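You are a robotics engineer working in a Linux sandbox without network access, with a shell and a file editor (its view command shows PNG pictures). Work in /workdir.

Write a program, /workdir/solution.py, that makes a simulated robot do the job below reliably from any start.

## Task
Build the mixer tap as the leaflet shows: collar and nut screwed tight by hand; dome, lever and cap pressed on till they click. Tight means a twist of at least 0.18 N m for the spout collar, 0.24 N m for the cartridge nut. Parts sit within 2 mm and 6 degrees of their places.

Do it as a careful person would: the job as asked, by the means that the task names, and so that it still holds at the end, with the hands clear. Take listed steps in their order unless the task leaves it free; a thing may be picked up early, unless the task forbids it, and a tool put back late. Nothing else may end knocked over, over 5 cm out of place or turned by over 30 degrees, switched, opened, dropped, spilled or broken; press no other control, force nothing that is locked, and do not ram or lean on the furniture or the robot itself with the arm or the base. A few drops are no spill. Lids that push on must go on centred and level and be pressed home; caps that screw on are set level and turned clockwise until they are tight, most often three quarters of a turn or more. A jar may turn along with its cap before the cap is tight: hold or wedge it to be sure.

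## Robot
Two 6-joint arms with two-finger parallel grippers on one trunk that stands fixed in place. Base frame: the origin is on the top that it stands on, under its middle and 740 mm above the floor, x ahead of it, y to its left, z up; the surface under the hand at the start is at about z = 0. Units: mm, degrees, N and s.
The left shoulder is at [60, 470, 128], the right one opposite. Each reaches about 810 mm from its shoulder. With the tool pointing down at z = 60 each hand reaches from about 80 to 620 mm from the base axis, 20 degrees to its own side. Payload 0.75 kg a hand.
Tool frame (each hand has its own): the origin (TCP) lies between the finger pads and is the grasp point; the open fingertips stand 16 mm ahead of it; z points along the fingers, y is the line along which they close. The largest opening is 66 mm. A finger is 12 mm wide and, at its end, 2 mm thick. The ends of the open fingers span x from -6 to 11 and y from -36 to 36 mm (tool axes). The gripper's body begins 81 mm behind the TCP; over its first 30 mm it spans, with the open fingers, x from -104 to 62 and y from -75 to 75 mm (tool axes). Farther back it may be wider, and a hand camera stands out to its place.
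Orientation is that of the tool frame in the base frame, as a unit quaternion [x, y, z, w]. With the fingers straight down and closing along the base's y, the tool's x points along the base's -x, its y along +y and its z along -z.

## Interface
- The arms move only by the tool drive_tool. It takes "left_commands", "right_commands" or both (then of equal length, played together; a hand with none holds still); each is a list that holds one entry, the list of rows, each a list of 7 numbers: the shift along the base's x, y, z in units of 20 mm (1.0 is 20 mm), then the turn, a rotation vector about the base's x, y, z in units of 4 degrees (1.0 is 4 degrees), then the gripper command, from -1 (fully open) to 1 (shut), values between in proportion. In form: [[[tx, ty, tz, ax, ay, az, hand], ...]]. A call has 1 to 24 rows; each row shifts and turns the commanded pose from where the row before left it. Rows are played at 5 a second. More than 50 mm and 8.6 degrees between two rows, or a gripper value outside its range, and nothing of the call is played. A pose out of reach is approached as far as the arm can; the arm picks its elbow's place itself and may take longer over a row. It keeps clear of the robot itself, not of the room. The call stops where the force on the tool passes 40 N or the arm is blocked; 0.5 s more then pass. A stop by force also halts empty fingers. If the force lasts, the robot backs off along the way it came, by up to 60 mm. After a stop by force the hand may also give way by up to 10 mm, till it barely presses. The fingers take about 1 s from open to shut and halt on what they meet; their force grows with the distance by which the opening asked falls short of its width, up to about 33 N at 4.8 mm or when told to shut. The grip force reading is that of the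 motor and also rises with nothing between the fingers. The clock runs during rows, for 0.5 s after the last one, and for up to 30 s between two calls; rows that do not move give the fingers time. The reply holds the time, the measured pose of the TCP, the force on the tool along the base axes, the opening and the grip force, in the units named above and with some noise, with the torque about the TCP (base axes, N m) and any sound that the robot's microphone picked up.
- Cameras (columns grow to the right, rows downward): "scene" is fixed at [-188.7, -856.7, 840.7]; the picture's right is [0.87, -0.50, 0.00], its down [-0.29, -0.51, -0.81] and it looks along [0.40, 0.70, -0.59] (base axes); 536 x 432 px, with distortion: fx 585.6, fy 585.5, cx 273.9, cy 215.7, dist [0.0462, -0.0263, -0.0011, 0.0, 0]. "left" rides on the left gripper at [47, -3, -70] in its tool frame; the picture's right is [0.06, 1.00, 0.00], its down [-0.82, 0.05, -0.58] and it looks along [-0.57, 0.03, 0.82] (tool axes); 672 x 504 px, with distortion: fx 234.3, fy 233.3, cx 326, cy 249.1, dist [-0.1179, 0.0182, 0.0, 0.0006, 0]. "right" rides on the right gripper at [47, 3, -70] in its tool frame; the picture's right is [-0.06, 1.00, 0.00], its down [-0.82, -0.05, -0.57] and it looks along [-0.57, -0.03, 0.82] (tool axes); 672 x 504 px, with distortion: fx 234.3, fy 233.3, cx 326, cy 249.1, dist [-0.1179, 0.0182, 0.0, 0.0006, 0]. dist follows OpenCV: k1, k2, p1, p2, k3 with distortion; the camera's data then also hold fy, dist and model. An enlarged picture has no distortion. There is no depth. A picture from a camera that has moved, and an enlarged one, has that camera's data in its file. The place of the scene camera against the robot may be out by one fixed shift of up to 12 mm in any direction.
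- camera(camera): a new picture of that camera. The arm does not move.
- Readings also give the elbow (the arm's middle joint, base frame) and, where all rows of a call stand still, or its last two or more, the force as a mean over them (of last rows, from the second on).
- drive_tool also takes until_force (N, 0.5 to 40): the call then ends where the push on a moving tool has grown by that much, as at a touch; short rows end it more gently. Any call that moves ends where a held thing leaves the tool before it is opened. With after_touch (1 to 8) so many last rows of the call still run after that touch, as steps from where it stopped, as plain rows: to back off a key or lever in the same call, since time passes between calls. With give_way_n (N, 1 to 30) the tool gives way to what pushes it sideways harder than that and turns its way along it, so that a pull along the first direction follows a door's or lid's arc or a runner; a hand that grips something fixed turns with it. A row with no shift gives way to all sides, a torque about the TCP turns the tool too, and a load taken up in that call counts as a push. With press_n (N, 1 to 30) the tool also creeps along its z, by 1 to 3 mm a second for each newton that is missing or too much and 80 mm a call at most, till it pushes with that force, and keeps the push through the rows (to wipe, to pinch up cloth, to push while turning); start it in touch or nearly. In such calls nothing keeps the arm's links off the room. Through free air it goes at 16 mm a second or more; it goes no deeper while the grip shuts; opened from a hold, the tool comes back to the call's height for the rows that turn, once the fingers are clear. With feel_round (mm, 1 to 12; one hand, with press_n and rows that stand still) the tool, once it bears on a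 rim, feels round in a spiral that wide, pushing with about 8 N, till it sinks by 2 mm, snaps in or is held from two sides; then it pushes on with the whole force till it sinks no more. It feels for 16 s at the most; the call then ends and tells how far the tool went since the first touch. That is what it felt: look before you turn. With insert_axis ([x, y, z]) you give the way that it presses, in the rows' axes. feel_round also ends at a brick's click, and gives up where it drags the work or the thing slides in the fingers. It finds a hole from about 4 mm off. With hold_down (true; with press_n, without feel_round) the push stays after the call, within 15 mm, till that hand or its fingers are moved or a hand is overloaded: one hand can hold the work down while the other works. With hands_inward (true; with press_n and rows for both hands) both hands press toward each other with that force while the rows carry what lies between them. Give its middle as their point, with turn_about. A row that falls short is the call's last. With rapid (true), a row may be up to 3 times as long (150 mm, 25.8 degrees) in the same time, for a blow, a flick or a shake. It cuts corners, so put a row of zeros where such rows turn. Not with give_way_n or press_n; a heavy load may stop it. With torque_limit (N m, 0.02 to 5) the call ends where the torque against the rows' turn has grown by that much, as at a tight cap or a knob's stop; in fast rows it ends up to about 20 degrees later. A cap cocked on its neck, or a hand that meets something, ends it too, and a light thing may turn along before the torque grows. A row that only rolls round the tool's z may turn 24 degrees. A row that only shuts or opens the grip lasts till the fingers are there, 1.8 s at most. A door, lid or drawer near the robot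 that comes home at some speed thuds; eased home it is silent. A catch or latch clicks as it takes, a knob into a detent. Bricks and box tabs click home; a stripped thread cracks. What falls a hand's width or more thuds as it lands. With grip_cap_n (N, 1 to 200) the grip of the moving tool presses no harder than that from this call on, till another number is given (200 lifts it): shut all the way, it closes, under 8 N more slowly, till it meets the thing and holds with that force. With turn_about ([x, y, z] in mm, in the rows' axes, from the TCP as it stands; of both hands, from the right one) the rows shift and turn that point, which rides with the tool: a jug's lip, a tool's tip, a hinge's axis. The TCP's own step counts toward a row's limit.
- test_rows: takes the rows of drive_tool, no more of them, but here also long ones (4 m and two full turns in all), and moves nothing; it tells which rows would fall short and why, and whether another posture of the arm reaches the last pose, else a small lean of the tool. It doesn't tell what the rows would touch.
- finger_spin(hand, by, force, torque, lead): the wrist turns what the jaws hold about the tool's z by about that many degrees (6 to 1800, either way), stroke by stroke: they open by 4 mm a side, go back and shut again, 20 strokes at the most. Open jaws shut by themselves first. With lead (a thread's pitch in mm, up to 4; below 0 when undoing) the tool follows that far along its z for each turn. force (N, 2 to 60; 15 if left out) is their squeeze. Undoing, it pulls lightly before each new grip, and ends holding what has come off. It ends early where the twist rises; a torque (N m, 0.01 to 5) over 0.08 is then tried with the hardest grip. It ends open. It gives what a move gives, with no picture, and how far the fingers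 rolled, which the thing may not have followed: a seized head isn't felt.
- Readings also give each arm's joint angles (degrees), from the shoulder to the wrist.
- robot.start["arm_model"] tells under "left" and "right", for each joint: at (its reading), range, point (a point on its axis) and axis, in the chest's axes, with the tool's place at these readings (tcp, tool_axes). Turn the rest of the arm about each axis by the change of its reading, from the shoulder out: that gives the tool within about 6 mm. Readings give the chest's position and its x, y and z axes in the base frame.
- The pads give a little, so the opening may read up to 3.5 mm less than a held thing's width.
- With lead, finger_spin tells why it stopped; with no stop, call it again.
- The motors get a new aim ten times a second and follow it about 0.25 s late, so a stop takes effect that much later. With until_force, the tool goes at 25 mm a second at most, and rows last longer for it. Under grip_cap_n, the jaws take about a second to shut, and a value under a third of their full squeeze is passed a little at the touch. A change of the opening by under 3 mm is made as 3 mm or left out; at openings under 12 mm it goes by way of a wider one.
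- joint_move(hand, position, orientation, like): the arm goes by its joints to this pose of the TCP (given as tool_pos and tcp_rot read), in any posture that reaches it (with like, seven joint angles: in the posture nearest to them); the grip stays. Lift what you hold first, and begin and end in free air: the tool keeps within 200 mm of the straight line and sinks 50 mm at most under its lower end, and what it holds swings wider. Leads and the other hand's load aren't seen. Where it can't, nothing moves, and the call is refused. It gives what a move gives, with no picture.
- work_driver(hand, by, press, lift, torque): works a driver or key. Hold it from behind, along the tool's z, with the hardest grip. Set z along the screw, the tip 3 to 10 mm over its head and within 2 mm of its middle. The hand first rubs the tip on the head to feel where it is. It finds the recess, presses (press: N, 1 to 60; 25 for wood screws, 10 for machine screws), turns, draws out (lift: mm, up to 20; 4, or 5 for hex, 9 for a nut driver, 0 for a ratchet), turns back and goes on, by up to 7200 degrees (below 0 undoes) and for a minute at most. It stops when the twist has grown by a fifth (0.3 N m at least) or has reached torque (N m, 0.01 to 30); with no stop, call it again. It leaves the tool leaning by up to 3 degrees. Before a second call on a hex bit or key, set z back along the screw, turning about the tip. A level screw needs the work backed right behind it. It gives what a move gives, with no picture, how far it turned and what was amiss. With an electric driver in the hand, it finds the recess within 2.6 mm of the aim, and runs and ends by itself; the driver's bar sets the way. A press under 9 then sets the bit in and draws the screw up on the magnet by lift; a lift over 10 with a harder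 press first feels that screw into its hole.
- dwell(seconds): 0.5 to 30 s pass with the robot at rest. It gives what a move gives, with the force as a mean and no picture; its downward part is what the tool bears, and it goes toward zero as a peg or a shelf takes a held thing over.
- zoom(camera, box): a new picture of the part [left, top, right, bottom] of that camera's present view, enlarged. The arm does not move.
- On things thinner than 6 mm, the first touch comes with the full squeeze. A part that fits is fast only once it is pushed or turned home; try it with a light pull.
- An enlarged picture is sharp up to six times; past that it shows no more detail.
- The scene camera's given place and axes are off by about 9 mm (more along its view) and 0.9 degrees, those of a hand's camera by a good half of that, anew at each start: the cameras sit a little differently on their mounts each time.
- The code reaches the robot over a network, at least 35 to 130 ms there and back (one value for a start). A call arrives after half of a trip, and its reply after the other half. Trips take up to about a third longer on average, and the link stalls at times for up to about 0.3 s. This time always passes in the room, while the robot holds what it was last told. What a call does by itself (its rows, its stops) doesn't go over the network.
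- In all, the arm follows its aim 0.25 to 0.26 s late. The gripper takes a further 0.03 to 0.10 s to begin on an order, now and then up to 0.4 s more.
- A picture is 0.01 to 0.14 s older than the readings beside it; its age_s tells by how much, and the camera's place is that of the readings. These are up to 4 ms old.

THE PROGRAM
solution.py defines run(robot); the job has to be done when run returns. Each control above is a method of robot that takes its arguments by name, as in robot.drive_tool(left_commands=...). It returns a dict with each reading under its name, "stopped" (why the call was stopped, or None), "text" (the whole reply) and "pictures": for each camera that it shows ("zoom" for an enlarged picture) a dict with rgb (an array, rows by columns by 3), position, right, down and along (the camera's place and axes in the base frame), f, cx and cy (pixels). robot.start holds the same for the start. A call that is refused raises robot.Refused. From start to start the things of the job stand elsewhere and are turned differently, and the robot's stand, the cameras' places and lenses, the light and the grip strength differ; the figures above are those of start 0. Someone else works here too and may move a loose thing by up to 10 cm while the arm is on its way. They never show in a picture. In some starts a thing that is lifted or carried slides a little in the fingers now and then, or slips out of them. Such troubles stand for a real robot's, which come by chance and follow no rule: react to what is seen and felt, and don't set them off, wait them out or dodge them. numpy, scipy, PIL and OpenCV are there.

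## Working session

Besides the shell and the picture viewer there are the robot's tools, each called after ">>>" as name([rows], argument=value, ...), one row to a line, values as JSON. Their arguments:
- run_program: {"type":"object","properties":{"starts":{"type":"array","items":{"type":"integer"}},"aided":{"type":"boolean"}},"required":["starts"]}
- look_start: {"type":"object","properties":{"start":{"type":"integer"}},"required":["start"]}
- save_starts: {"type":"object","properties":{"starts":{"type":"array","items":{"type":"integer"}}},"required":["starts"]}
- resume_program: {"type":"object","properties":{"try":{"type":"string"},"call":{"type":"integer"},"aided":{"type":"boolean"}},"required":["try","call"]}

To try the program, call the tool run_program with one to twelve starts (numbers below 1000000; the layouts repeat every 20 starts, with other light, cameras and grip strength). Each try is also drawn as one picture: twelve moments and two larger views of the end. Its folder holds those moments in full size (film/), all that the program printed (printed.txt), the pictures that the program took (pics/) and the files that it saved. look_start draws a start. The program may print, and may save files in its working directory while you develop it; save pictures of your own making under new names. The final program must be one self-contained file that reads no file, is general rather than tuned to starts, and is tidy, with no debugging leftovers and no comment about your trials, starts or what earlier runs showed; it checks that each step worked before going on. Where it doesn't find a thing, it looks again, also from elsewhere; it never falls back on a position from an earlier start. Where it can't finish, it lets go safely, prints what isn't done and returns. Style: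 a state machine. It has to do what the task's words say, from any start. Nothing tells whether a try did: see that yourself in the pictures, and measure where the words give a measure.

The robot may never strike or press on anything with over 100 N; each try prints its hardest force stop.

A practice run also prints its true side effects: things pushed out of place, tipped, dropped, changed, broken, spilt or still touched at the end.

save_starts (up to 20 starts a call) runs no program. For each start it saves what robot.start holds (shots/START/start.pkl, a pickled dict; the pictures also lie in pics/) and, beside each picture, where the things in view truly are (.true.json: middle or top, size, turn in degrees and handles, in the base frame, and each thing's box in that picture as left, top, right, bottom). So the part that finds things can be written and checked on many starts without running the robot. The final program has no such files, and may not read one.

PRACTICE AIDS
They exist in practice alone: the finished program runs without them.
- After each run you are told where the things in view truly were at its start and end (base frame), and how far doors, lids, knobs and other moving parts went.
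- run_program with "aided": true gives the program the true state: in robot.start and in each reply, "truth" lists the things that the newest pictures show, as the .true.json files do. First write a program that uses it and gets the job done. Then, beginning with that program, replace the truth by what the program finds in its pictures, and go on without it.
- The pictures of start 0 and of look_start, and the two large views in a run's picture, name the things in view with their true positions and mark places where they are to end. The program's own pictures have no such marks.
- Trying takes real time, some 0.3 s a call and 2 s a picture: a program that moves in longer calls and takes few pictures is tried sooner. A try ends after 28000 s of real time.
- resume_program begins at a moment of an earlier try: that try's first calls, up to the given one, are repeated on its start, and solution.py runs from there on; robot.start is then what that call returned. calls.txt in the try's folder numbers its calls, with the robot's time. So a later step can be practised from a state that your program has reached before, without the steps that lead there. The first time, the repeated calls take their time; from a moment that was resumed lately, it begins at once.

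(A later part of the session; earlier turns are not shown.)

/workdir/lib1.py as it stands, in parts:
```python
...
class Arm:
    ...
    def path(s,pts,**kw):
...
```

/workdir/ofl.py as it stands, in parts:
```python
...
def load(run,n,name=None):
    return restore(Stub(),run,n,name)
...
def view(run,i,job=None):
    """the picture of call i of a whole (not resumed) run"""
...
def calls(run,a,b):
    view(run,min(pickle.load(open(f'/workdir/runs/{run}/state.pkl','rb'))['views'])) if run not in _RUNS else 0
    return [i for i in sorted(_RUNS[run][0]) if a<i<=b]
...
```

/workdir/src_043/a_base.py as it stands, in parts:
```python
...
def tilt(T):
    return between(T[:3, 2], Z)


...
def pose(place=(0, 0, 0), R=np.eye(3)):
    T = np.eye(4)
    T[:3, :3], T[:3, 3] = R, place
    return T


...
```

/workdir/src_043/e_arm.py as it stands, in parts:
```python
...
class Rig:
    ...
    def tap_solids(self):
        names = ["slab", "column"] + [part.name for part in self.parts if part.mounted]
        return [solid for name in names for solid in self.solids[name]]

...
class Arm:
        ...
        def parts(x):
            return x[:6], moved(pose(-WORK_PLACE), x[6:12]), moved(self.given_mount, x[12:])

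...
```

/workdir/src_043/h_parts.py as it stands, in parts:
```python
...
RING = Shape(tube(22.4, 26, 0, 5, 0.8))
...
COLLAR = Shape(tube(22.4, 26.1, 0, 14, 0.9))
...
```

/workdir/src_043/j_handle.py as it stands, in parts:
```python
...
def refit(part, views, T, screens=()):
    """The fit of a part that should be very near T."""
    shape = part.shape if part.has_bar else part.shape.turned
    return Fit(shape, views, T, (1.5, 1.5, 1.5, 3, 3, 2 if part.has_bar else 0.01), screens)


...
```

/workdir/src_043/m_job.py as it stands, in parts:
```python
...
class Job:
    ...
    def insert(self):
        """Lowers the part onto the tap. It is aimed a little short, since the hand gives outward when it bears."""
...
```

View /workdir/runs/043_start346/film.png

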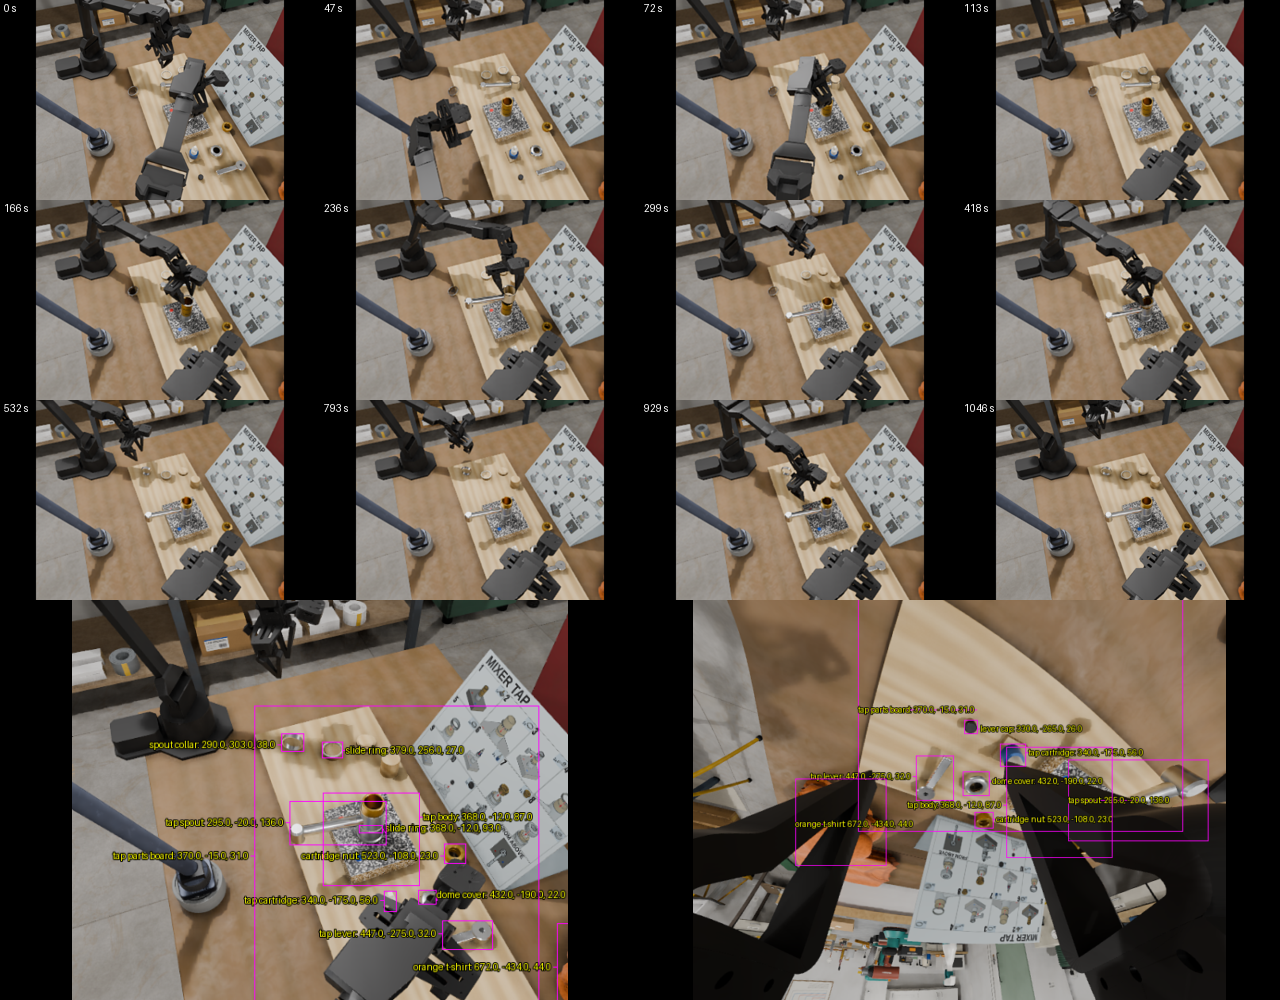

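```bash
cd /workdir; awk '/STATE choose upper/{n++} n>=0' runs/043_start346/log.txt | sed -n '/STATE examine upper/,/call 319/p' | grep -v "^   #" | cut -c1-190 | head -120
```

```text
STATE examine upper slide ring left call 148 t 269.5 real 423
   examined 0.56 283 [-0.64  1.13  0.79  0.23  0.2  -0.  ]
   as collar 0.47
   part [  9.94 269.64  24.79] tilt 0.3 yaw -0.0 truth d [ 1.   0.4 -0.3] tilt 0 yaw -90.0 open 66.0
STATE grasp upper slide ring left call 150 t 275.1 real 428
   plan left yaw 26 lean 25 pad [0.  0.  2.5]
   refit upper slide ring 0.55 294 [ 0.4   0.07 -0.49 -0.05 -0.34 -0.01]
        miss [-1.44 -1.28 -5.26] side 1.88 [ 0.6  -0.41  1.5 ]
        miss [-0.25 -0.69 -1.93] side 0.72 [ 0.7  -0.51  1.  ]
        miss [ 0.47 -0.05  0.01] side -0.22 [ 0.5  -0.21  1.4 ]
   at part [ 0.47 -0.03  0.01 -0.05  0.05 -0.21] [ 0.5 -0.2  1.4]
   refit upper slide ring 0.54 234 [-0.07  0.05 -0.24 -0.07 -0.05 -0.  ]
   part [  9.31 270.16  43.46] tilt 0.3 yaw -0.2 truth d [ 0.7 -0.2  0. ] tilt 0 yaw -90.0 open 50.8
STATE bring upper slide ring left call 160 t 293.1 real 448
   setting 0.0 -84
SETBACK upper slide ring bring the left arm stopped: stopped in row 8 (left hand): the held thing left the tool; the commanded pose is now the measured one 
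STATE recover upper slide ring left call 161 t 295.9 real 452
STATE examine upper slide ring left call 163 t 299.4 real 454
STATE locate upper slide ring left call 163 t 299.4 real 454
    runners upper slide ring [(0.27, [-166.0, 270.0, 36.0], 75), (0.26, [-156.0, 270.0, 34.0], 75), (0.24, [-206.0, 225.0, 24.0], 63)]
    sides [-172.  233.   20.] 19 [(0.48, 294), (0.54, 283), (0.52, 284)]
   located 0.5 [  0.01   0.02   6.54  -0.13 -20.04   0.06] [(np.float64(0.27), array([-166.,  270.,   36.])), (np.float64(0.26), array([-156.,  270.,   34.]))]
   part [-171.74  233.27   18.54] tilt 20.0 yaw 0.1 truth d [182.6  37.7   6.1] tilt 0 yaw -111.0 open 65.8
STATE grasp upper slide ring left call 175 t 323.0 real 477
   plan left yaw -166 lean 8 pad [0.  0.  2.5]
   refit upper slide ring 0.5 295 [ 0.3  -0.42 -0.42 -0.06  0.25 -0.02]
        miss [-1.06 -0.55 -9.16] side 1.0 [-0.2  0.1  1.2]
        miss [-0.01 -0.39 -3.44] side 0.11 [0.   0.39 1.5 ]
        miss [-0.12  0.15  0.18] side 0.04 [ 0.6  -0.01  1.1 ]
   at part [-0.16  0.22  0.18 -0.31 -0.17  0.01] [0.6 0.  1.1]
   refit upper slide ring 0.43 220 [-1.08 -0.74 -0.09  0.08  0.3   0.03]
   anew 0.44 223 [-1.23 -0.81 -0.31  0.05  0.48  0.02]
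   refit upper slide ring 0.44 224 [ 0.59 -0.83  0.99 -0.17 -0.06 -0.06]
   anew 0.44 224 [ 0.59 -0.83  0.99 -0.17 -0.06 -0.06]
   slid? 31 0.44 [-0.64 -1.64  0.68 -0.12  0.42 -0.05]
   part [-172.88  233.56   37.53] tilt 19.5 yaw -0.1 truth d [183.7  37.4 -12.9] tilt 0 yaw -111.0 open 50.2
STATE bring upper slide ring left call 188 t 343.7 real 511
   setting 0.0 107
   tap moved [-0.16  0.23] 0.01 tilt [-0.03 -0.11] dz -0.07
   refit upper slide ring 0.48 230 [ 0.11  0.8  -0.28 -0.22  0.17  0.  ]
   part [ -0.11   1.06 173.51] tilt 0.3 yaw 107.3 truth d [  0.1  -0.1 -83. ] tilt 0 yaw -159.0 open 50.2
STATE insert upper slide ring left call 193 t 364.2 real 532
        miss [-2.44 -1.09 -6.83] side 2.65 [ 2.97 -4.33  2.48]
        miss [-2.42 -1.12 -6.77] side 2.64 [ 3.87 -4.05  4.18]
        miss [-2.3  -1.28 -6.95] side 2.62 [ 3.26 -5.75  6.07]
        miss [-2.24 -1.42 -7.15] side 2.65 [ 3.88 -2.97  7.98]
        miss [-2.31 -1.42 -6.92] side 2.71 [ 3.   -1.16  9.19]
        miss [-2.37 -1.23 -6.34] side 2.66 [ 3.11 -0.47 10.2 ]
        miss [-2.27 -1.2  -6.33] side 2.57 [ 2.31 -0.27 12.  ]
        miss [ 4.4   2.55 -6.28] side -5.08 [-0.68  1.14 13.91]
SETBACK upper slide ring insert the hand does not settle over the tap 
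STATE recover upper slide ring left call 205 t 378.9 real 567
   refit upper slide ring 0.48 220 [-0.14  0.32  0.3   2.32  1.8   0.  ]
   part [ -4.85  -1.73 172.08] tilt 0.1 yaw 107.2 truth d [  4.9   2.7 -81.6] tilt 1 yaw -159.0 open 50.2
STATE bring upper slide ring left call 206 t 378.9 real 568
   setting 0.0 107
   tap moved [ 0.04 -0.21] 0.03 tilt [ 0.02 -0.03] dz 0.04
   refit upper slide ring 0.48 222 [ 0.32 -0.12 -0.19 -0.01 -0.16 -0.  ]
   part [  0.06   1.05 173.81] tilt 0.0 yaw 107.2 truth d [ -0.1  -0.1 -83.3] tilt 1 yaw -159.0 open 50.2
STATE insert upper slide ring left call 209 t 380.7 real 573
        miss [-1.63 -0.77 -6.01] side 1.79 [ 2.48 -3.22 -0.22]
        miss [ 0.08  0.36 -2.09] side -0.26 [ 3.96 -5.53  0.57]
        miss [ 0.07  0.14 -0.64] side -0.13 [ 3.16 -5.33  0.57]
   hover [ -0.65   0.8  166.14] [ 3.2 -5.3  0.6]
        sink [ -0.66   1.06 162.37] 0.8 [ 3.1 -5.2  0. ]
        sink [ -0.63   1.05 162.32] 3.7 [ 3.8 -3.8  3. ]
        sink [ -0.6    0.98 162.22] 6.6 [ 1.2 -2.4  4.7]
        wiggle [ -0.73   1.1  162.24] [ 2.2 -3.4  2.4]
        wiggle [ -0.91   1.09 162.12] [ 2.6 -2.3 -0.4]
   refit upper slide ring 0.48 220 [-0.12  0.03  0.36  1.59  0.09 -0.  ]
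   part [ -1.03   1.12 162.48] tilt 0.2 yaw 108.8 truth d [  1.   -0.1 -72. ] tilt 1 yaw -159.0 open 50.2
SETBACK upper slide ring insert it has caught at the rim 
STATE recover upper slide ring left call 220 t 394.4 real 605
   refit upper slide ring 0.48 221 [-0.21  0.09 -0.28 -0.16 -0.1   0.  ]
   part [ -0.35   1.4  173.32] tilt 0.1 yaw 108.6 truth d [  0.3  -0.4 -82.8] tilt 1 yaw -159.0 open 50.2
STATE bring upper slide ring left call 222 t 396.9 real 611
   setting 0.0 107
   tap moved [ 0.33 -0.75] 0.09 tilt [-0.01 -0.11] dz -0.06
   refit upper slide ring 0.47 220 [ 0.08 -0.23  0.26  0.02 -0.   -0.  ]
   part [  0.81   0.72 175.9 ] tilt 0.2 yaw 107.7 truth d [ -0.8   0.3 -85.4] tilt 1 yaw -159.0 open 50.2
STATE insert upper slide ring left call 225 t 398.7 real 615
        miss [-1.35 -0.33 -6.37] side 1.32 [ 2.47 -4.81  0.08]
        miss [ 0.42 -0.44 -2.66] side -0.12 [ 3.28 -3.62  1.18]
        miss [ 0.62 -0.61 -0.02] side -0.2 [ 3.18 -4.12  0.38]
        miss [-0.89 -0.17 -6.73] side 0.84 [ 1.98 -2.91 -0.21]
        miss [-0.09  0.32 -5.35] side -0.1 [ 0.9  -1.63  5.09]
        miss [ 0.22  0.19 -4.8 ] side -0.29 [ 0.2  -0.93  6.2 ]
        miss [ 0.62 -0.58 -1.3 ] side -0.22 [ 1.   -0.91  1.7 ]
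        miss [ 0.64 -0.59 -0.81] side -0.23 [ 0.2 -0.2  0.3]
        miss [ 0.63 -0.29 -0.44] side -0.38 [-0.2 -0.4  0.8]
   hover [ -0.68   0.38 165.94] [-0.2 -0.4  0.8]
        sink [ -0.27  -0.34 164.3 ] 2.8 [0.9 0.  0.4]
        sink [ -0.49  -0.28 162.33] 4.5 [-4.2  5.7  9.2]
        wiggle [ -0.45  -0.24 162.32] [-1.7  2.8  5.2]
        wiggle [ -0.23  -0.2  161.69] [-1.5  1.4  4.4]
   refit upper slide ring 0.47 211 [-0.23  0.22  0.79  1.91  1.11 -0.  ]
   part [ -0.46   0.02 162.48] tilt 0.4 yaw 107.3 truth d [  0.5  -0.  -72. ] tilt 1 yaw -160.0 open 50.2
SETBACK upper slide ring insert it has caught at the rim 
STATE recover upper slide ring left call 243 t 420.3 real 662
   refit upper slide ring 0.48 213 [ 0.33 -0.04 -0.34 -0.59 -0.36 -0.  ]
   part [  1.37   1.66 171.92] tilt 0.1 yaw 107.1 truth d [ -1.4  -1.7 -81.4] tilt 1 yaw -159.0 open 50.2
STATE bring upper slide ring left call 245 t 422.9 real 668
   setting 0.0 107
   tap moved [-0.02 -0.34] -0.08 tilt [-0.04 -0.17] dz 0.07
   refit upper slide ring 0.47 213 [-0.36 -0.14  0.37 -0.08 -0.06 -0.  ]
   part [ -0.48   0.75 174.23] tilt 0.1 yaw 107.2 truth d [  0.5  -0.8 -83.7] tilt 1 yaw -159.0 open 50.2
STATE insert upper slide ring left call 248 t 424.6 real 672
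        miss [-0.1   0.02 -4.81] side 0.07 [ 0.9  -0.82  2.3 ]
        miss [ 0.38  0.38 -2.29] side -0.52 [0.7  0.49 1.6 ]
        miss [0.53 0.13 0.56] side -0.52 [ 0.39 -1.11  1.09]
   hover [ -0.85   0.38 164.94] [ 0.4 -1.1  1.1]
        sink [ -0.87   0.12 162.67] 1.7 [-2.1  3.8  9. ]
        sink [ -0.82   0.01 162.7 ] 4.7 [-2.8  4.  10.4]
        wiggle [ -0.81   0.03 162.69] [-2.7  2.7  9.4]
        wiggle [ -0.82   0.13 161.99] [-3.8  4.3  5.2]
   refit upper slide ring 0.48 187 [ 0.5   0.16 -0.14  0.64  0.12 -0.  ]
   part [ -0.32   0.3  161.85] tilt 0.1 yaw 107.6 truth d [  0.3   0.7 -71.4] tilt 1 yaw -159.0 open 50.2
SETBACK upper slide ring insert it has caught at the rim 
STATE recover upper slide ring left call 258 t 437.3 real 701
   refit upper slide ring 0.46 210 [-0.19 -0.18  0.77 -0.35 -0.29 -0.  ]
```

```bash
cd /workdir; cat src/i_search.py; cat src/h_parts.py
```

```text
# ---------------------------------------------------------------- searching the table

LEAFLET_LEAN = 36.0
PEG_TOP = 46.0      # where the spout lodges when it falls back on its peg


def directions(step, widest):
    """Unit vectors about step degrees apart that lean from z by no more than widest."""
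    return [rot(tilt * along(turn)) @ Z for tilt in np.arange(0, widest + 1e-6, step)
            for turn in np.linspace(0, 360, max(1, round(360 * np.sin(np.radians(tilt)) / step)), endpoint=False)]


def warmth(view, pixels):
    """How much redder than the grey slab the picture is: wood has about 0.4."""
    tones = view.read(view.tones, pixels)
    return tones[..., 0] - tones[..., 2] - view.arm.white


def unhidden(eye, points, screens):
    samples = points[..., None, :] + (eye - points)[..., None, :] * np.linspace(0.0, 0.9, 22)[:, None]
    return np.all([solid.distance(samples).min(-1) > 0 for solid in screens] + [samples[..., 0, 0] < np.inf], 0)


def swung(shape, T, views):
    """A part turned about its own axis so that its bar lies on a grey band, and how clear that band is."""
    bar = shape.extras[0]
    line = carry(bar.T, np.outer(np.linspace(-0.7, 0.7, 12), bar.half[1] * Z if bar.is_round else bar.half[0] * X))
    poses, merits = [T @ pose(R=rot(angle * Z)) for angle in range(0, 360, 2)], np.zeros(180)
    points = np.array([carry(P, line) for P in poses])
    for view in views:
        aside = 17 * unit(np.cross(points[:, -1:] - points[:, :1], points - view.eye))
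        left, middle, right = (warmth(view, view.pixels(points + side * aside)) for side in (-1, 0, 1))
        merits += (np.clip(np.minimum(left, right) - middle, -0.1, 0.3) * view.shows(view.pixels(points))).mean(1)
    merits = gaussian_filter1d(merits / max(1, len(views)), 1.5, mode="wrap")
    return merits.max(), poses[merits.argmax()]


def keyed(T, view, least=0.08):
    """The cartridge turned about its own axis so that its red dot lies toward its -x, if either dot shows."""
    shoulder = np.array([[r * along(angle) + 39 * Z for r in (13.7, 14.7, 15.7)] for angle in range(0, 360, 2)])
    pixels, rays = view.pixels(carry(T, shoulder)), unit(carry(inverse(T), view.eye) - shoulder)
    hidden = CARTRIDGE.contains(shoulder[..., None, :] + rays[..., None, :] * np.linspace(1, 60, 40)[:, None]).any(-1)
    shown = (view.shows(pixels) & ~hidden).all(1)
    red, green, blue = gaussian_filter1d(view.read(view.tones, pixels).mean(1), 2, 0, mode="wrap").T
    merits = np.zeros(180)
    for tint, half_turns in ((blue - green, 0), ((red - green) / 3, 1)):
        spot = np.where(shown, tint - np.maximum(np.roll(tint, 9), np.roll(tint, -9)), 0)
        merits += np.roll(np.maximum(spot, 0), 90 * half_turns)
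    say('    key', 2 * merits.argmax(), round(merits.max(), 3), 'next', round(np.roll(merits, -merits.argmax())[10:-10].max(), 3))
    return T @ pose(R=rot(2 * merits.argmax() * Z)) if merits.max() > least else T


def find_leaflet(views):
    """The room that the leaflet's stand takes up, found by the straight foot of its grey face; None if it isn't seen."""
    grid = level_grid(BOARD_HALF[0], 380, -480, 480, 0, 2.0)
    pixels = [view.pixels(grid) for view in views]
    shown = np.array([view.shows(where) for view, where in zip(views, pixels)])
    grey = (np.array([np.abs(warmth(view, where)) < 0.2 for view, where in zip(views, pixels)]) & shown).sum(0)
    grey = cv2.morphologyEx(np.uint8(grey > 0.5 * shown.sum(0)), cv2.MORPH_CLOSE, np.ones((3, 3)))
    count, labels, stats, _ = cv2.connectedComponentsWithStats(cv2.morphologyEx(grey, cv2.MORPH_OPEN, np.ones((21, 21))))
    if count < 2:
        return None
    face = labels == 1 + stats[1:, cv2.CC_STAT_AREA].argmax()
    columns = np.flatnonzero(face.any(0))
    foot = grid[face.argmax(0)[columns], columns]
    slope, offset = theilslopes(foot[:, 0], foot[:, 1])[:2]
    ends = foot[np.abs(foot[:, 0] - slope * foot[:, 1] - offset) < 8][[0, -1], 1]
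    place = np.array([offset + slope * ends.mean() - 2, ends.mean(), 0])
    half = (ends[1] - ends[0]) / 2 * np.hypot(1, slope) + 4
    stand = pose(place, rot(-np.degrees(np.arctan(slope)) * Z) @ rot(LEAFLET_LEAN * Y))
    return box([0, -half, -20], [150, half, 335]).placed(stand)


def steepness(image):
    """The size of a colour picture's slope, and a complex number at twice its angle."""
    total = doubled = 0
    for colour in cv2.split(image):
        square = np.square(cv2.Sobel(colour, -1, 0, 1) + 1j * cv2.Sobel(colour, -1, 1, 0))
        total, doubled = total + np.abs(square), doubled + square
    return np.sqrt(total) / 8, doubled


class Search:
    """Pictures laid flat just over a support, in which the parts' outlines are sought tile by tile."""

    CELL, TILE, RIM = 1.5, 30, 60

    def __init__(self, views, support, middle, tiles, screens=()):
        self.views, self.screens = views, list(screens)
        self.floor = 2 * support.half[-1]
        self.level = self.floor + 12
        half = (self.TILE * np.array(tiles) / 2 + self.RIM - 0.5) * self.CELL
        self.grid = level_grid(*np.ravel([middle[:2] - half, middle[:2] + half], "F"), self.level, self.CELL)
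        self.ground = np.float32([self.floor * (support.distance(row - 18 * Z) < 0) for row in self.grid])
        self.fields, self.worths = (np.array(column) for column in zip(*map(self._lay_flat, views)))
        spots = slice(self.RIM + self.TILE // 2, -self.RIM, self.TILE)
        self.tiles = [(middle, self.views_of(middle)) for middle in self.grid[spots, spots].reshape(-1, 3)]

    def _lay_flat(self, view):
        """For each cell, in hundredths: its edge (at twice its angle), greyness and warmth; and the worth of every fifth."""
        rough, shape = self.grid[2::5, 2::5], self.ground.shape[::-1]
        pixels = view.pixels(rough).astype(np.float32)
        down, across = np.gradient(pixels, axis=(0, 1))
        worth = np.sqrt(np.abs(down[..., 0] * across[..., 1] - down[..., 1] * across[..., 0]))
        worth *= unit(view.eye - rough)[..., 2] * view.shows(pixels)
        worth *= [unhidden(view.eye, row, self.screens + view.screens) for row in rough]
        pixels = cv2.resize(pixels, shape)
        tones, shown = view.read(view.tones, pixels), view.shows(pixels) & (cv2.resize(worth, shape) > 0)
        (fine, doubled), (broad, _) = steepness(tones), steepness(blur(tones, 2.0))
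        sharp, warm = np.maximum(fine - broad, 0), (tones[..., 0] - tones[..., 2] - view.arm.white) * shown
        edge = doubled / (np.abs(doubled) + 1e-9) * sharp / (sharp + 0.02) * shown
        layers = blur(edge.real, 0.7), blur(edge.imag, 0.7), -np.where(shown, np.clip(warm, 0, 0.55), 0.45), warm
        return [np.int8(np.clip(100 * layer, -127, 127).round()) for layer in layers], worth

    def _windows(self, points, span):
        """The first cells of the squares of that many cells that have these points in their middles."""
        cells = np.round((points[..., :2] - self.grid[0, 0, :2]) / self.CELL).astype(int) - span // 2
        return np.moveaxis(np.clip(cells, 0, np.array(self.grid.shape[:2]) - span), -1, 0)

    def views_of(self, place, most=3):
        """The numbers of the pictures that show a place best, from different sides."""
        i, j = self._windows(place, 50) // 5
        worths = self.worths[:, i:i + 10, j:j + 10].reshape(len(self.views), -1)
        worths = worths.mean(1) * (worths > 0).mean(1) ** 4
        chosen = []
        while len(chosen) < most and worths.max() > 0.1:
            chosen.append(worths.argmax())
            worths = worths * [min(1, between(view.eye - place, self.views[chosen[-1]].eye - place) / 15)
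                               for view in self.views]
        return chosen

    def _has_tint(self, part, middle, chosen):
        i, j = self._windows(middle, 48)
        warm = np.median(self.fields[chosen, 3, i:i + 48, j:j + 48], 0) / 100
        return np.mean({"blue": warm < -0.4, "brass": warm > 0.75}.get(part.tint, True)) > 0.03

    def _slide(self, part, T, index, span):
        """How well an outline and a grey body agree with one picture, for each shift over a square."""
        eye, shape = self.views[index].eye, part.shape.turned
        points, normals = shape.sketch(carry(inverse(T), eye))
        normals = normals @ T[:3, :3].T
        angles = 2 * np.arctan2(normals[:, 1], normals[:, 0])
        spots = np.vstack(shape.top if abs(T[2, 2]) > 0.7 else shape.flank @ rot(heading(carry(inverse(T), eye)) * Z).T)
        greyness = (part.tint == "grey" and self.floor < SLAB_TOP) * np.repeat([2, -2], len(spots) // 2) / len(spots)
        weights = np.r_[np.cos(angles) / len(points), np.sin(angles) / len(points), greyness] / 100
        layers = np.repeat([0, 1, 2], [len(points), len(points), len(spots)])
        points = carry(T, np.vstack([points, points, spots]))
        i, j = self._windows(eye + (points - eye) * ((self.level - eye[2]) / (points[:, 2:] - eye[2])), span)
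        windows = sliding_window_view(self.fields[index], (span, span), (1, 2))[layers, i, j]
        return np.tensordot(weights.astype(np.float32), windows, 1)

    def _in_tile(self, part, middle, chosen, axes, taken):
        """For each of these axes: the best score and pose of a part's turned body in one tile, resting on something."""
        margin, lifts, shape = 10, np.arange(-12.0, 15, 2.0), part.shape
        i, j = self._windows(middle, self.TILE)
        cells = self.grid[i:i + self.TILE, j:j + self.TILE]
        room = np.min([solid.distance(cells - lower * Z) for solid in taken for lower in (0, 14)], 0)
        for axis in axes:
            R = upright_to(axis)
            T = pose(middle * [1, 1, 0] - R @ shape.core, R)
            T = raised(T, self.floor - carry(T, shape.hull)[:, 2].min())
            feet = carry(T, shape.hull)
            feet = feet[feet[:, 2] < self.level]
            ground = sliding_window_view(self.ground, (self.TILE, self.TILE))[tuple(self._windows(feet, self.TILE))]
            afloat = lifts[:, None, None] - (ground - feet[:, 2, None, None]).max(0)
            afloat = np.minimum(np.abs(afloat), np.abs(afloat - part.stand * (axis[2] > 0.99) * (ground.min(0) > 0)))
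            total = -0.03 * np.clip(afloat - 1, 0, 8) - 0.002 * min(25, between(axis, Z)) - 9 * (room < 0.4 * shape.radius)
            for index in chosen:
                ray = carry(T, shape.core) - self.views[index].eye
                cells = np.clip(np.round(np.outer(lifts, ray[:2] / -ray[2]) / self.CELL), -margin, margin).astype(int)
                slid = sliding_window_view(self._slide(part, T, index, self.TILE + 2 * margin), total.shape[1:])
                total += slid[cells[:, 0] + margin, cells[:, 1] + margin] / len(chosen)
            k, *cell = np.unravel_index(total.argmax(), total.shape)
            yield total.max(), shifted(T, np.r_[(np.array(cell) - self.TILE // 2) * self.CELL, lifts[k]])

    def find(self, part, taken, widest, most):
        """The likeliest unlike poses, with their scores, of a part that leans by up to widest.

        It is clear of the solids that are taken; no more than most tiles are gone through finely.
        """
        tiles = [tile for tile in self.tiles if len(tile[1]) > 1 and self._has_tint(part, *tile)]
        tiles.sort(key=lambda tile: -max(score for score, _ in self._in_tile(part, *tile, directions(45, widest), taken)))
        found = (one for tile in tiles[:most] for one in self._in_tile(part, *tile, directions(12.5, widest), taken))
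        best = []
        for score, T in sorted(found, key=lambda one: -one[0]):
            if len(best) < 10 and all(size(T[:3, 3] - U[:3, 3]) > 25 or between(T[:3, 2], U[:3, 2]) > 30 for _, U in best):
                best.append((score, T))
        if part.has_bar:
            swings = [swung(part.shape, T, [self.views[k] for k in self.views_of(T[:3, 3], 4)]) for _, T in best]
            best = [(score + 2 * merit - 0.3, T) for (score, _), (merit, T) in zip(best, swings)]
        say('    runners', part.name, [(round(float(a), 2), carry(U, part.shape.middle).round().tolist(), round(tilt(U))) for a, U in sorted(best, key=lambda one: -one[0])[:3]])
        return sorted(best, key=lambda one: -one[0])


def unexplained(view, known, tint):
    """For each pixel: how far it has a part's colour rather than the wood's, and whether it shows no known thing."""
    warm = view.tones[..., 0] - view.tones[..., 2] - view.arm.white
    pixels = view.pixels(level_grid(-150, 150, -390, 390, BOARD_TOP, 10))
    wood = np.percentile(view.read(warm, pixels)[view.shows(pixels)], 60)
    alike = np.clip((warm - wood - 0.4) / 0.2 if tint == "brass" else (0.6 - warm / wood) / 0.3, 0, 1)
    free = view.free.copy()
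    for solid in known + view.screens:
        pixels = view.pixels(solid.skin(10.0))
        pixels = np.int32(pixels[np.abs(pixels - view.c).max(1) < 450])
        if len(pixels):
            cv2.fillConvexPoly(free, cv2.convexHull(pixels), 0)
    free = cv2.erode(free, np.ones((5, 5)))
    return np.dstack([alike * free, free]).astype(np.float32)


def find_lumps(views, known, part):
    """The three places where the pictures agree best on a lump of a part's colour and size."""
    grid = level_grid(-270, 300, -471, 471, BOARD_TOP + 10, 3.0)
    votes = sum(view.read(unexplained(view, known, part.tint), view.pixels(grid)) for view in views)
    share, width = np.square(votes[..., 0] / (votes[..., 1] + 0.5)), part.shape.radius / 3
    merits, places = blur(share, 0.7 * width) - 1.5 * blur(share, 2 * width), []
    while len(places) < 3:
        places.append(grid[np.unravel_index(merits.argmax(), merits.shape)])
        merits[np.linalg.norm(grid - places[-1], axis=-1) < 50] = -1
    return places


OVERVIEW = [(160, 110, -25, 32), (120, 260, 0, 22), (-100, 230, 0, 8), (20, 290, -70, 5), (-130, 200, -90, 5)]
SOUGHT = {CARTRIDGE: (100, 0.2), NUT: (25, 0.33), CAP: (25, 0.5), SPOUT: (25, 0.3), RING: (0, 0.5), DOME: (25, 0.45),
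          COLLAR: (25, 0.35), LEVER: (25, 0.3)}     # the widest lean and the least score


def overview(rig, swing):
    """Pictures of the whole table from above things that may be anywhere; swing turns the viewpoints."""
    views, leaflet = [], rig.solids.get("leaflet", [box([190, -480, 0], [600, 480, 290])])
    with rig.wary_of(box([-260, -480, 0], [190, 480, 110]), *leaflet):
        for arm in sorted(rig.arms, key=is_parked):
            side = np.sign(arm.shoulder[1])
            park(arm.other)
            for x, y, yaw, lean in OVERVIEW:
                for distance in (320, 360):
                    T = arm.facing(np.array([x, side * y, BOARD_TOP]), distance, side * (yaw + swing), lean, aside=5)
                    q = arm.posture(T)
                    if q is not None and arm.route(q) is not None:
                        arm.travel(q, rest=4)
                        views.append(arm.picture())
                        break
    return views


def seek(rig, part, views, T):
    """The likeliest poses, with their scores, of a part that lies any way up, about as high as at T and near there."""
    place, floor = carry(T, part.shape.core), carry(T, part.shape.hull)[:, 2].min()
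    support = rig.solids["board"][0] if floor < 30 else drum(50, 0, floor).placed(pose(place * [1, 1, 0]))
    others = [solid for other in rig.parts if other is not part and other.T is not None for solid in other.solids()]
    search = Search(views, support, place, [2 + int(part.has_bar * part.shape.reach / 32)] * 2)
    return search.find(part, rig.tap_solids() + rig.solids["leaflet"] + others, 90 if part.is_symmetric else 180, 6)


def fall_leads(rig, part, views, taken):
    """Places to look for a fallen part: on its peg, where lumps are seen, and on the slab."""
    feet = [drum(150, 0, 70).placed(pose(arm.shoulder * [1, 1, 0])) for arm in rig.arms]
    places = [[*peg.T[:2, 3], PEG_TOP] for peg in rig.solids.get("spout's holder", []) if part.shape is SPOUT]
    places += [[x, y, BOARD_TOP] for x, y, _ in find_lumps(views, taken + feet, part)]
    places += [[x, y, SLAB_TOP] for x in (-38, 38) for y in (-43, 43)]
    return [pose(place - part.shape.low * Z) for place in places]


def find_parts(rig, views):
    """Looks for the leaflet's stand, the cartridge's nest and every loose part.

    A part that may have fallen can lie any way up, also on the slab, and gets several leads to be followed up.
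    """
    leaflet = find_leaflet(views)
    if leaflet is not None:
        rig.solids["leaflet"] = [leaflet]
    if "leaflet" not in rig.solids:
        raise Setback("the leaflet's stand was not found")
    taken = rig.tap_solids() + rig.solids["leaflet"]
    search = Search(views, rig.solids["board"][0], 22.5 * X, (13, 20), taken)
    loose = [part for shape in SOUGHT for part in rig.parts if part.shape is shape and not part.mounted]
    holders = [solid for part in rig.parts if part.mounted for solid in rig.solids.get(part.name + "'s holder", [])]
    for part in sorted(loose, key=lambda part: part.fallen):
        widest, least = SOUGHT[part.shape]
        found = search.find(part, taken + holders * (not part.fallen), max(widest, 50 * part.fallen), 16)
        found = found[:3 if part.shape is RING else 1]
        part.leads = [T for score, T in found if score > max(least, found[0][0] - 0.3)]
        if part.fallen:
            part.leads += fall_leads(rig, part, views, taken)
        rig.note(part, part.next_lead())
        taken = taken + rig.solids[part.name]
    if "nest" not in rig.solids:
        nest = Part("nest", NEST, (0, 0, 0, 0), [(0, 0, 0)], tint="wood")
        nests = [T for score, T in search.find(nest, taken, 0, 16)[:1] if score > 0.4]
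        nested = [part.T for part in rig.parts if part.shape is CARTRIDGE and part.T is not None and tilt(part.T) < 7]
        for T in nests or nested:
            rig.solids["nest"] = [box([-26, -26, 0], [26, 26, 24]).placed(pose(T[:3, 3] * [1, 1, 0]))]


# ---------------------------------------------------------------- the parts

def tube(inner, outer, bottom, top, chamfer):
    return [(inner + chamfer, bottom), (outer, bottom), (outer, top - chamfer), (outer - chamfer, top),
            (inner + chamfer, top), (inner, top - chamfer), (inner, bottom + chamfer)]


COLUMN = Shape([(0, 116), (0, 50), (29, 50), (29, 54), (26, 54), (26, 90), (22, 90), (22, 161.8), (20.8, 163),
                (19.2, 163), (18, 161.8), (18, 116)])
RING = Shape(tube(22.4, 26, 0, 5, 0.8))
SPOUT = Shape(tube(22.4, 26, 0, 48, 1.0),
              [rod(10.6, [-26, 0, 21.1], [-154, 0, 67]), drum(13.5, 46, 79.5).placed(pose(-159.7 * X)),
               drum(10.5, 79.5, 83.5).placed(pose(-159.7 * X))])
COLLAR = Shape(tube(22.4, 26.1, 0, 14, 0.9))
CARTRIDGE = Shape([(0, 4.7), (17.5, 4.7), (17.5, 39), (12, 39), (12, 63.4), (0, 63.4)],
                  [box([-4.3, -4.3, 63.4], [4.3, 4.3, 87])])
NUT = Shape([(12.4, 0), (17.4, 0), (17.4, 11.3), (20.6, 11.3), (20.6, 21.2), (19.8, 22), (13.4, 22), (12.4, 21)])
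DOME = Shape([(23.3, 0), (26, 0), (26, 12), (25.7, 14.1), (24.9, 16), (23.7, 17.7), (22, 18.9), (20.1, 19.7), (18, 20),
              (13.6, 20), (13.6, 17.4), (23.3, 17.4)])
LEVER = Shape([(0, 0), (19, 0), (19, 24.5), (17, 26.5), (4.85, 26.5), (4.85, 20), (0, 20)],
              [Solid(pose([-58.4, 0, 29], rot(12 * Y)), [44, 7.9, 3], False)])
CAP = Shape([(0, -4.6), (3.8, -4.6), (4.5, -3.9), (4.5, 0), (9.5, 0), (9.5, 7.9), (8, 9.4), (0, 9.4)])
NEST = Shape([(18.5, 4), (19, 4), (19, 12), (18.5, 12)], skip=[(19, 4), (19, 12)])


class Part:
    """A part, with what the leaflet says of it and where it is believed to be.

    heights are those of its own origin on the tap's axis: clear of the tap, where it meets the
    close fit, where the hand leaves it, and when it is home. Each of its holds, the best first, is
    the height on it where the pads go (grip), its width there and the opening to pass round it.
    turn is the angle to set it at (None if that is free), lift the way up off its holder, stand the
    height of that holder, overhang the moment of its weight about its y (N m), and push the force
    (N) that it bears on the way in without tipping in the fingers.
    """

    def __init__(self, name, shape, heights, holds, turn=None, lift=20.0, stand=0.0, tint="grey",
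                 overhang=0.0, push=3.0, twist=None, tip_gap=None):
        self.name, self.shape, self.holds = name, shape, holds
        self.grip, self.width, self.opening = holds[0]
        self.clear, self.entry, self.rest, self.seat = heights
        self.turn, self.lift, self.stand, self.tint, self.overhang = turn, lift, stand, tint, overhang
        self.push, self.twist, self.tip_gap = push, twist, tip_gap
        self.T, self.leads, self.failed_grasps, self.wound = None, [], [], 0.0
        self.fallen = self.mounted = self.fastened = self.done = False

    @property
    def has_bar(self):
        return self.shape in (SPOUT, LEVER)

    @property
    def is_symmetric(self):
        return self.shape in (RING, COLLAR)

    def next_lead(self):
        return self.leads.pop(0) if self.leads else None

    def solids(self, T=None):
        return [solid.placed(self.T if T is None else T) for solid in self.shape.solids]

    def at(self, height, turn=None):
        """Its pose on the tap's axis."""
        return pose(height * Z, rot(((self.turn or 0.0) if turn is None else turn) * Z))


def leaflet_parts():
    """The parts in the leaflet's order; twist is the torque asked of a thread, tip_gap the opening to press with.

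    The spout is set a little anticlockwise, since the collar takes it along at the end of its thread.
    """
    ring_holds = [(2.5, 52, 66), (2.5, 52, 59)]
    return [Part("lower slide ring", RING, (163, 163, 98, 91), ring_holds, stand=12),
            Part("spout", SPOUT, (163, 163, 96, 96), [(42.5, 52, 61)], turn=6, lift=62, overhang=0.25),
            Part("upper slide ring", RING, (163, 163, 151, 144), ring_holds, stand=12),
            Part("collar", COLLAR, (163, 163, 153, 149), [(9.5, 52, 66), (9.5, 52, 59)], twist=0.18),
            Part("cartridge", CARTRIDGE, (163, 159, 118, 114), [(60, 24, 40), (22, 35, 49), (58, 24, 32)],
                 turn=-90, stand=5, tint="blue"),
            Part("nut", NUT, (200.5, 177, 157, 153.3), [(19, 41, 57), (19, 41, 48)], tint="brass", twist=0.24),
            Part("dome", DOME, (200.5, 175, 164.5, 162.5), [(9.5, 52, 66), (9.5, 52, 59)], tip_gap=29),
            Part("lever", LEVER, (200.5, 200.5, 185, 183.2), [(14, 38, 54), (14, 38, 45), (6, 38, 46)],
                 turn=0, lift=35, push=8, tip_gap=12),
            Part("cap", CAP, (214.5, 214.5, 211.7, 210), [(6.5, 19, 35), (6.5, 19, 26)], stand=7.5, push=6, tip_gap=4)]
```

```bash
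cd /workdir; cat ofl.py; grep -l "STATE locate .*ring" runs/0[34]*/log.txt | while read f; do d=$(dirname $f); [ -d $d/pics ] && echo $d $(grep "STATE locate .*ring" $f | awk '{print $8}' | tr '\n' ' '); done; ls runs | tr '\n' ' ' | cut -c1-1500
```

```text
"""dev: offline job from a checkpoint: job,state=load(run, call, name)"""
import os,sys,glob
os.chdir('/tmp')
for f in sorted(glob.glob('/workdir/src/*.py')): exec(compile(open(f).read(),f,'exec'))
os.chdir('/workdir'); say=print
class Stub:
    class Refused(Exception): pass
    start={}; log=[]
def load(run,n,name=None):
    return restore(Stub(),run,n,name)
_RUNS={}
def view(run,i,job=None):
    """the picture of call i of a whole (not resumed) run"""
    if run not in _RUNS:
        d='/workdir/runs/'+run; log=pickle.load(open(d+'/log.pkl','rb')); S=pickle.load(open(d+'/state.pkl','rb'))['views']
        files=sorted(glob.glob(d+'/pics/*.png'),key=lambda f:int(os.path.basename(f).split('_')[0])); pics=[(j,k,p) for j,(n,kw,r) in enumerate(log) for k,p in r['pictures'].items()]; M={}
        for kind in ('left','right','zoom'):
            fs=[f for f in files if f.endswith(f'_{kind}.png')]; ps=[x for x in pics if x[1]==kind]
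            for f,(j,k,p) in zip(fs[::-1],ps[::-1]):
                if j in S: M[j]=(f,p,S[j])
        _RUNS[run]=M,log
    f,p,st=_RUNS[run][0][i]; p=dict(p); p['rgb']=cv2.imread(f)[:,:,::-1].copy(); v=View(p,st['T']); v.file,v.tool,v.q,v.st=f,st['tool'],st['q'],st
    v.free=clear_of_fingers(v,st['tool'],st['opening'],1.0)
    if job: v.arm=next(a for a in job.rig.arms if a.hand==st['hand'])
    return v
def calls(run,a,b):
    view(run,min(pickle.load(open(f'/workdir/runs/{run}/state.pkl','rb'))['views'])) if run not in _RUNS else 0
    return [i for i in sorted(_RUNS[run][0]) if a<i<=b]
def draw(v,shape,T,screens=(),name=None):
    im=v.rgb[:,:,::-1].copy()
    for u in v.pixels(visible_edges(shape,T,v,list(screens))[0]): cv2.circle(im,tuple(np.round(u).astype(int)),1,(0,255,0),-1)
    if name: cv2.imwrite(name,im)
    return im
runs/039_start275 90
runs/043_start346 163 273 286 319 332 344 356 368 381 393 405 418 430
002_start0 003_start0 004_start0 005_start0 005_start1 005_start3 006_start0 006_start3 007_start0 008_start1 008_start5 009_start0 010_start0 011_start0 012_start0 013_start0 014_start0 015_start0 016_start0 017_start0 018_start0 019_start0 020_start0 021_start0 022_start0 023_start0 024_start0 025_start0 025_start21 025_start42 026_start0 027_start0 027_start1 027_start2 027_start3 027_start4 027_start5 027_start6 027_start7 027_start8 027_start9 028_start10 028_start11 028_start12 028_start13 028_start14 028_start15 028_start16 028_start17 028_start18 028_start19 029_start0 029_start11 029_start17 029_start3 029_start4 029_start5 029_start7 029_start8 030_start0 030_start11 030_start12 030_start2 030_start3 030_start5 030_start6 030_start7 031_start100 031_start102 031_start104 031_start105 031_start107 031_start108 031_start110 031_start111 031_start112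 031_start113 031_start117 031_start119 032_start101 032_start103 032_start104 032_start105 032_start106 032_start109 032_start114 032_start115 032_start116 032_start117 032_start118 032_start128 033_start200 033_start201 033_start202 033_start203 033_start206 033_start209 033_start210 033_start212 033_start214 033_start215 033_start216 033_start219 034_start200 034_start201 035_start200 035_start202 035_start203 035_start205 035_start206 035_start208 035_start209 035_start210 035_start212 035_start214 035_start216 035_start219 036_start220 036_start221 036_start222 036_start223 036_start224 036_start226 036_start229 036_st
```

```bash
cd /workdir; export OMP_NUM_THREADS=1 OPENBLAS_NUM_THREADS=1; cat > /tmp/t2.py <<'E'
import sys; sys.path.insert(0,'/workdir')
from ofl import *
import re
def test(run,a,b,name):
    job,st=load(run,a,name); rig,part=job.rig,job.part
    job2,_=load(run,b); T=job2.part.T
    vs=[view(run,i,job) for i in calls(run,a,b)]
    closes=[v for v in vs if 'zoom' in v.file]
    collar=rig.parts[3]
    if T is None: T=part.T
    sc=[[round(refit(p,[v],U,rig.tap_solids()).score,2) for v in closes] for p,U in ((part,T),(collar,T),(collar,T@pose((RING.high-COLLAR.high)*Z)))]
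    print(run,a,name,T[:3,3].round(),round(tilt(T)),sc)
for run in sorted(glob.glob('runs/043_*')+glob.glob('runs/039_*')):
    L=[l.split() for l in open(run+'/log.txt') if l.startswith('STATE')]
    for l,m in zip(L,L[1:]):
        if 'ring' in l and l[1] in('locate','examine') and m[1]=='grasp':
            a,b=int(l[l.index('call')+1]),int(m[m.index('call')+1])
            try: test(run[5:],a,b,l[1])
            except Exception as e: print(run,a,repr(e))
E
python /tmp/t2.py 2>&1 | sed 's/np.float64//g' | cut -c1-150
```

```text
039_start272 53 examine [100. 270.  24.] 0 [[0.6], [0.36], [0.49]]
039_start272 145 examine [ 10. 270.  24.] 0 [[0.59], [0.34], [0.49]]
039_start273 53 examine [100. 270.  25.] 0 [[0.6], [0.32], [0.49]]
039_start273 145 examine [ 10. 270.  25.] 0 [[0.59], [0.31], [0.48]]
039_start274 53 examine [100. 270.  25.] 0 [[0.58], [0.37], [0.49]]
039_start274 142 examine [ 10. 270.  25.] 0 [[0.58], [0.34], [0.47]]
039_start275 53 examine [100. 270.  25.] 0 [[0.54], [0.32], [0.46]]
039_start275 90 locate [ 59. 258.  21.] 18 [[0.5, 0.48, 0.48], [0.28, 0.34, 0.4], [0.43, 0.44, 0.44]]
039_start275 192 examine [  6. 271.  25.] 8 [[0.51], [0.35], [0.44]]
039_start276 53 examine [ 10. 270.  25.] 0 [[0.58], [0.34], [0.5]]
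039_start276 161 examine [101. 269.  25.] 0 [[0.57], [0.35], [0.49]]
039_start277 53 examine [100. 270.  25.] 1 [[0.58], [0.31], [0.47]]
039_start277 145 examine [ 10. 270.  24.] 0 [[0.58], [0.4], [0.47]]
039_start278 53 examine [100. 270.  25.] 0 [[0.6], [0.34], [0.49]]
039_start278 145 examine [ 10. 270.  25.] 0 [[0.6], [0.32], [0.48]]
039_start279 53 examine [100. 270.  25.] 0 [[0.6], [0.3], [0.5]]
039_start279 144 examine [ 11. 269.  24.] 0 [[0.59], [0.4], [0.49]]
039_start280 53 examine [100. 270.  25.] 0 [[0.54], [0.35], [0.45]]
039_start280 151 examine [ 10. 269.  25.] 0 [[0.53], [0.34], [0.46]]
039_start285 53 examine [100. 270.  25.] 0 [[0.6], [0.32], [0.5]]
039_start287 53 examine [100. 270.  25.] 0 [[0.57], [0.32], [0.47]]
039_start287 143 examine [ 10. 270.  25.] 0 [[0.58], [0.48], [0.49]]
039_start288 53 examine [100. 270.  25.] 0 [[0.59], [0.32], [0.49]]
039_start288 143 examine [ 11. 270.  25.] 0 [[0.59], [0.44], [0.51]]
043_start340 53 examine [ 10. 270.  25.] 0 [[0.6], [0.37], [0.49]]
043_start340 151 examine [100. 269.  25.] 0 [[0.59], [0.32], [0.48]]
043_start341 53 examine [100. 270.  25.] 0 [[0.61], [0.32], [0.49]]
043_start341 155 examine [ 11. 269.  25.] 0 [[0.61], [0.5], [0.48]]
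043_start342 53 examine [100. 270.  24.] 0 [[0.61], [0.32], [0.49]]
043_start342 145 examine [ 11. 270.  24.] 0 [[0.61], [0.43], [0.49]]
043_start343 53 examine [100. 270.  25.] 0 [[0.58], [0.32], [0.48]]
043_start343 153 examine [ 11. 269.  25.] 0 [[0.57], [0.41], [0.46]]
043_start344 53 examine [100. 270.  25.] 0 [[0.59], [0.35], [0.5]]
043_start344 148 examine [ 10. 270.  25.] 0 [[0.6], [0.32], [0.53]]
043_start345 53 examine [100. 270.  25.] 0 [[0.61], [0.32], [0.49]]
043_start345 142 examine [ 12. 268.  24.] 0 [[0.6], [0.33], [0.5]]
043_start346 53 examine [ 99. 270.  25.] 0 [[0.57], [0.34], [0.47]]
043_start346 148 examine [ 10. 270.  25.] 0 [[0.56], [0.33], [0.47]]
043_start346 163 locate [-172.  233.   19.] 20 [[0.48, 0.54, 0.52], [0.3, 0.58, 0.57], [0.58, 0.58, 0.57]]
043_start347 53 examine [100. 270.  25.] 0 [[0.59], [0.31], [0.48]]
043_start347 140 examine [ 11. 269.  24.] 0 [[0.58], [0.41], [0.47]]
043_start348 53 examine [100. 270.  24.] 0 [[0.56], [0.32], [0.47]]
043_start348 141 examine [ 10. 270.  24.] 0 [[0.57], [0.32], [0.47]]
043_start349 53 examine [100. 270.  25.] 1 [[0.58], [0.35], [0.49]]
043_start349 153 examine [ 10. 270.  25.] 1 [[0.58], [0.34], [0.5]]
043_start351 53 examine [100. 270.  24.] 0 [[0.58], [0.32], [0.48]]
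043_start351 142 examine [ 11. 270.  24.] 0 [[0.58], [0.31], [0.48]]
043_start357 53 examine [100. 270.  25.] 0 [[0.58], [0.34], [0.48]]
043_start357 154 examine [ 11. 269.  25.] 1 [[0.56], [0.33], [0.47]]
```

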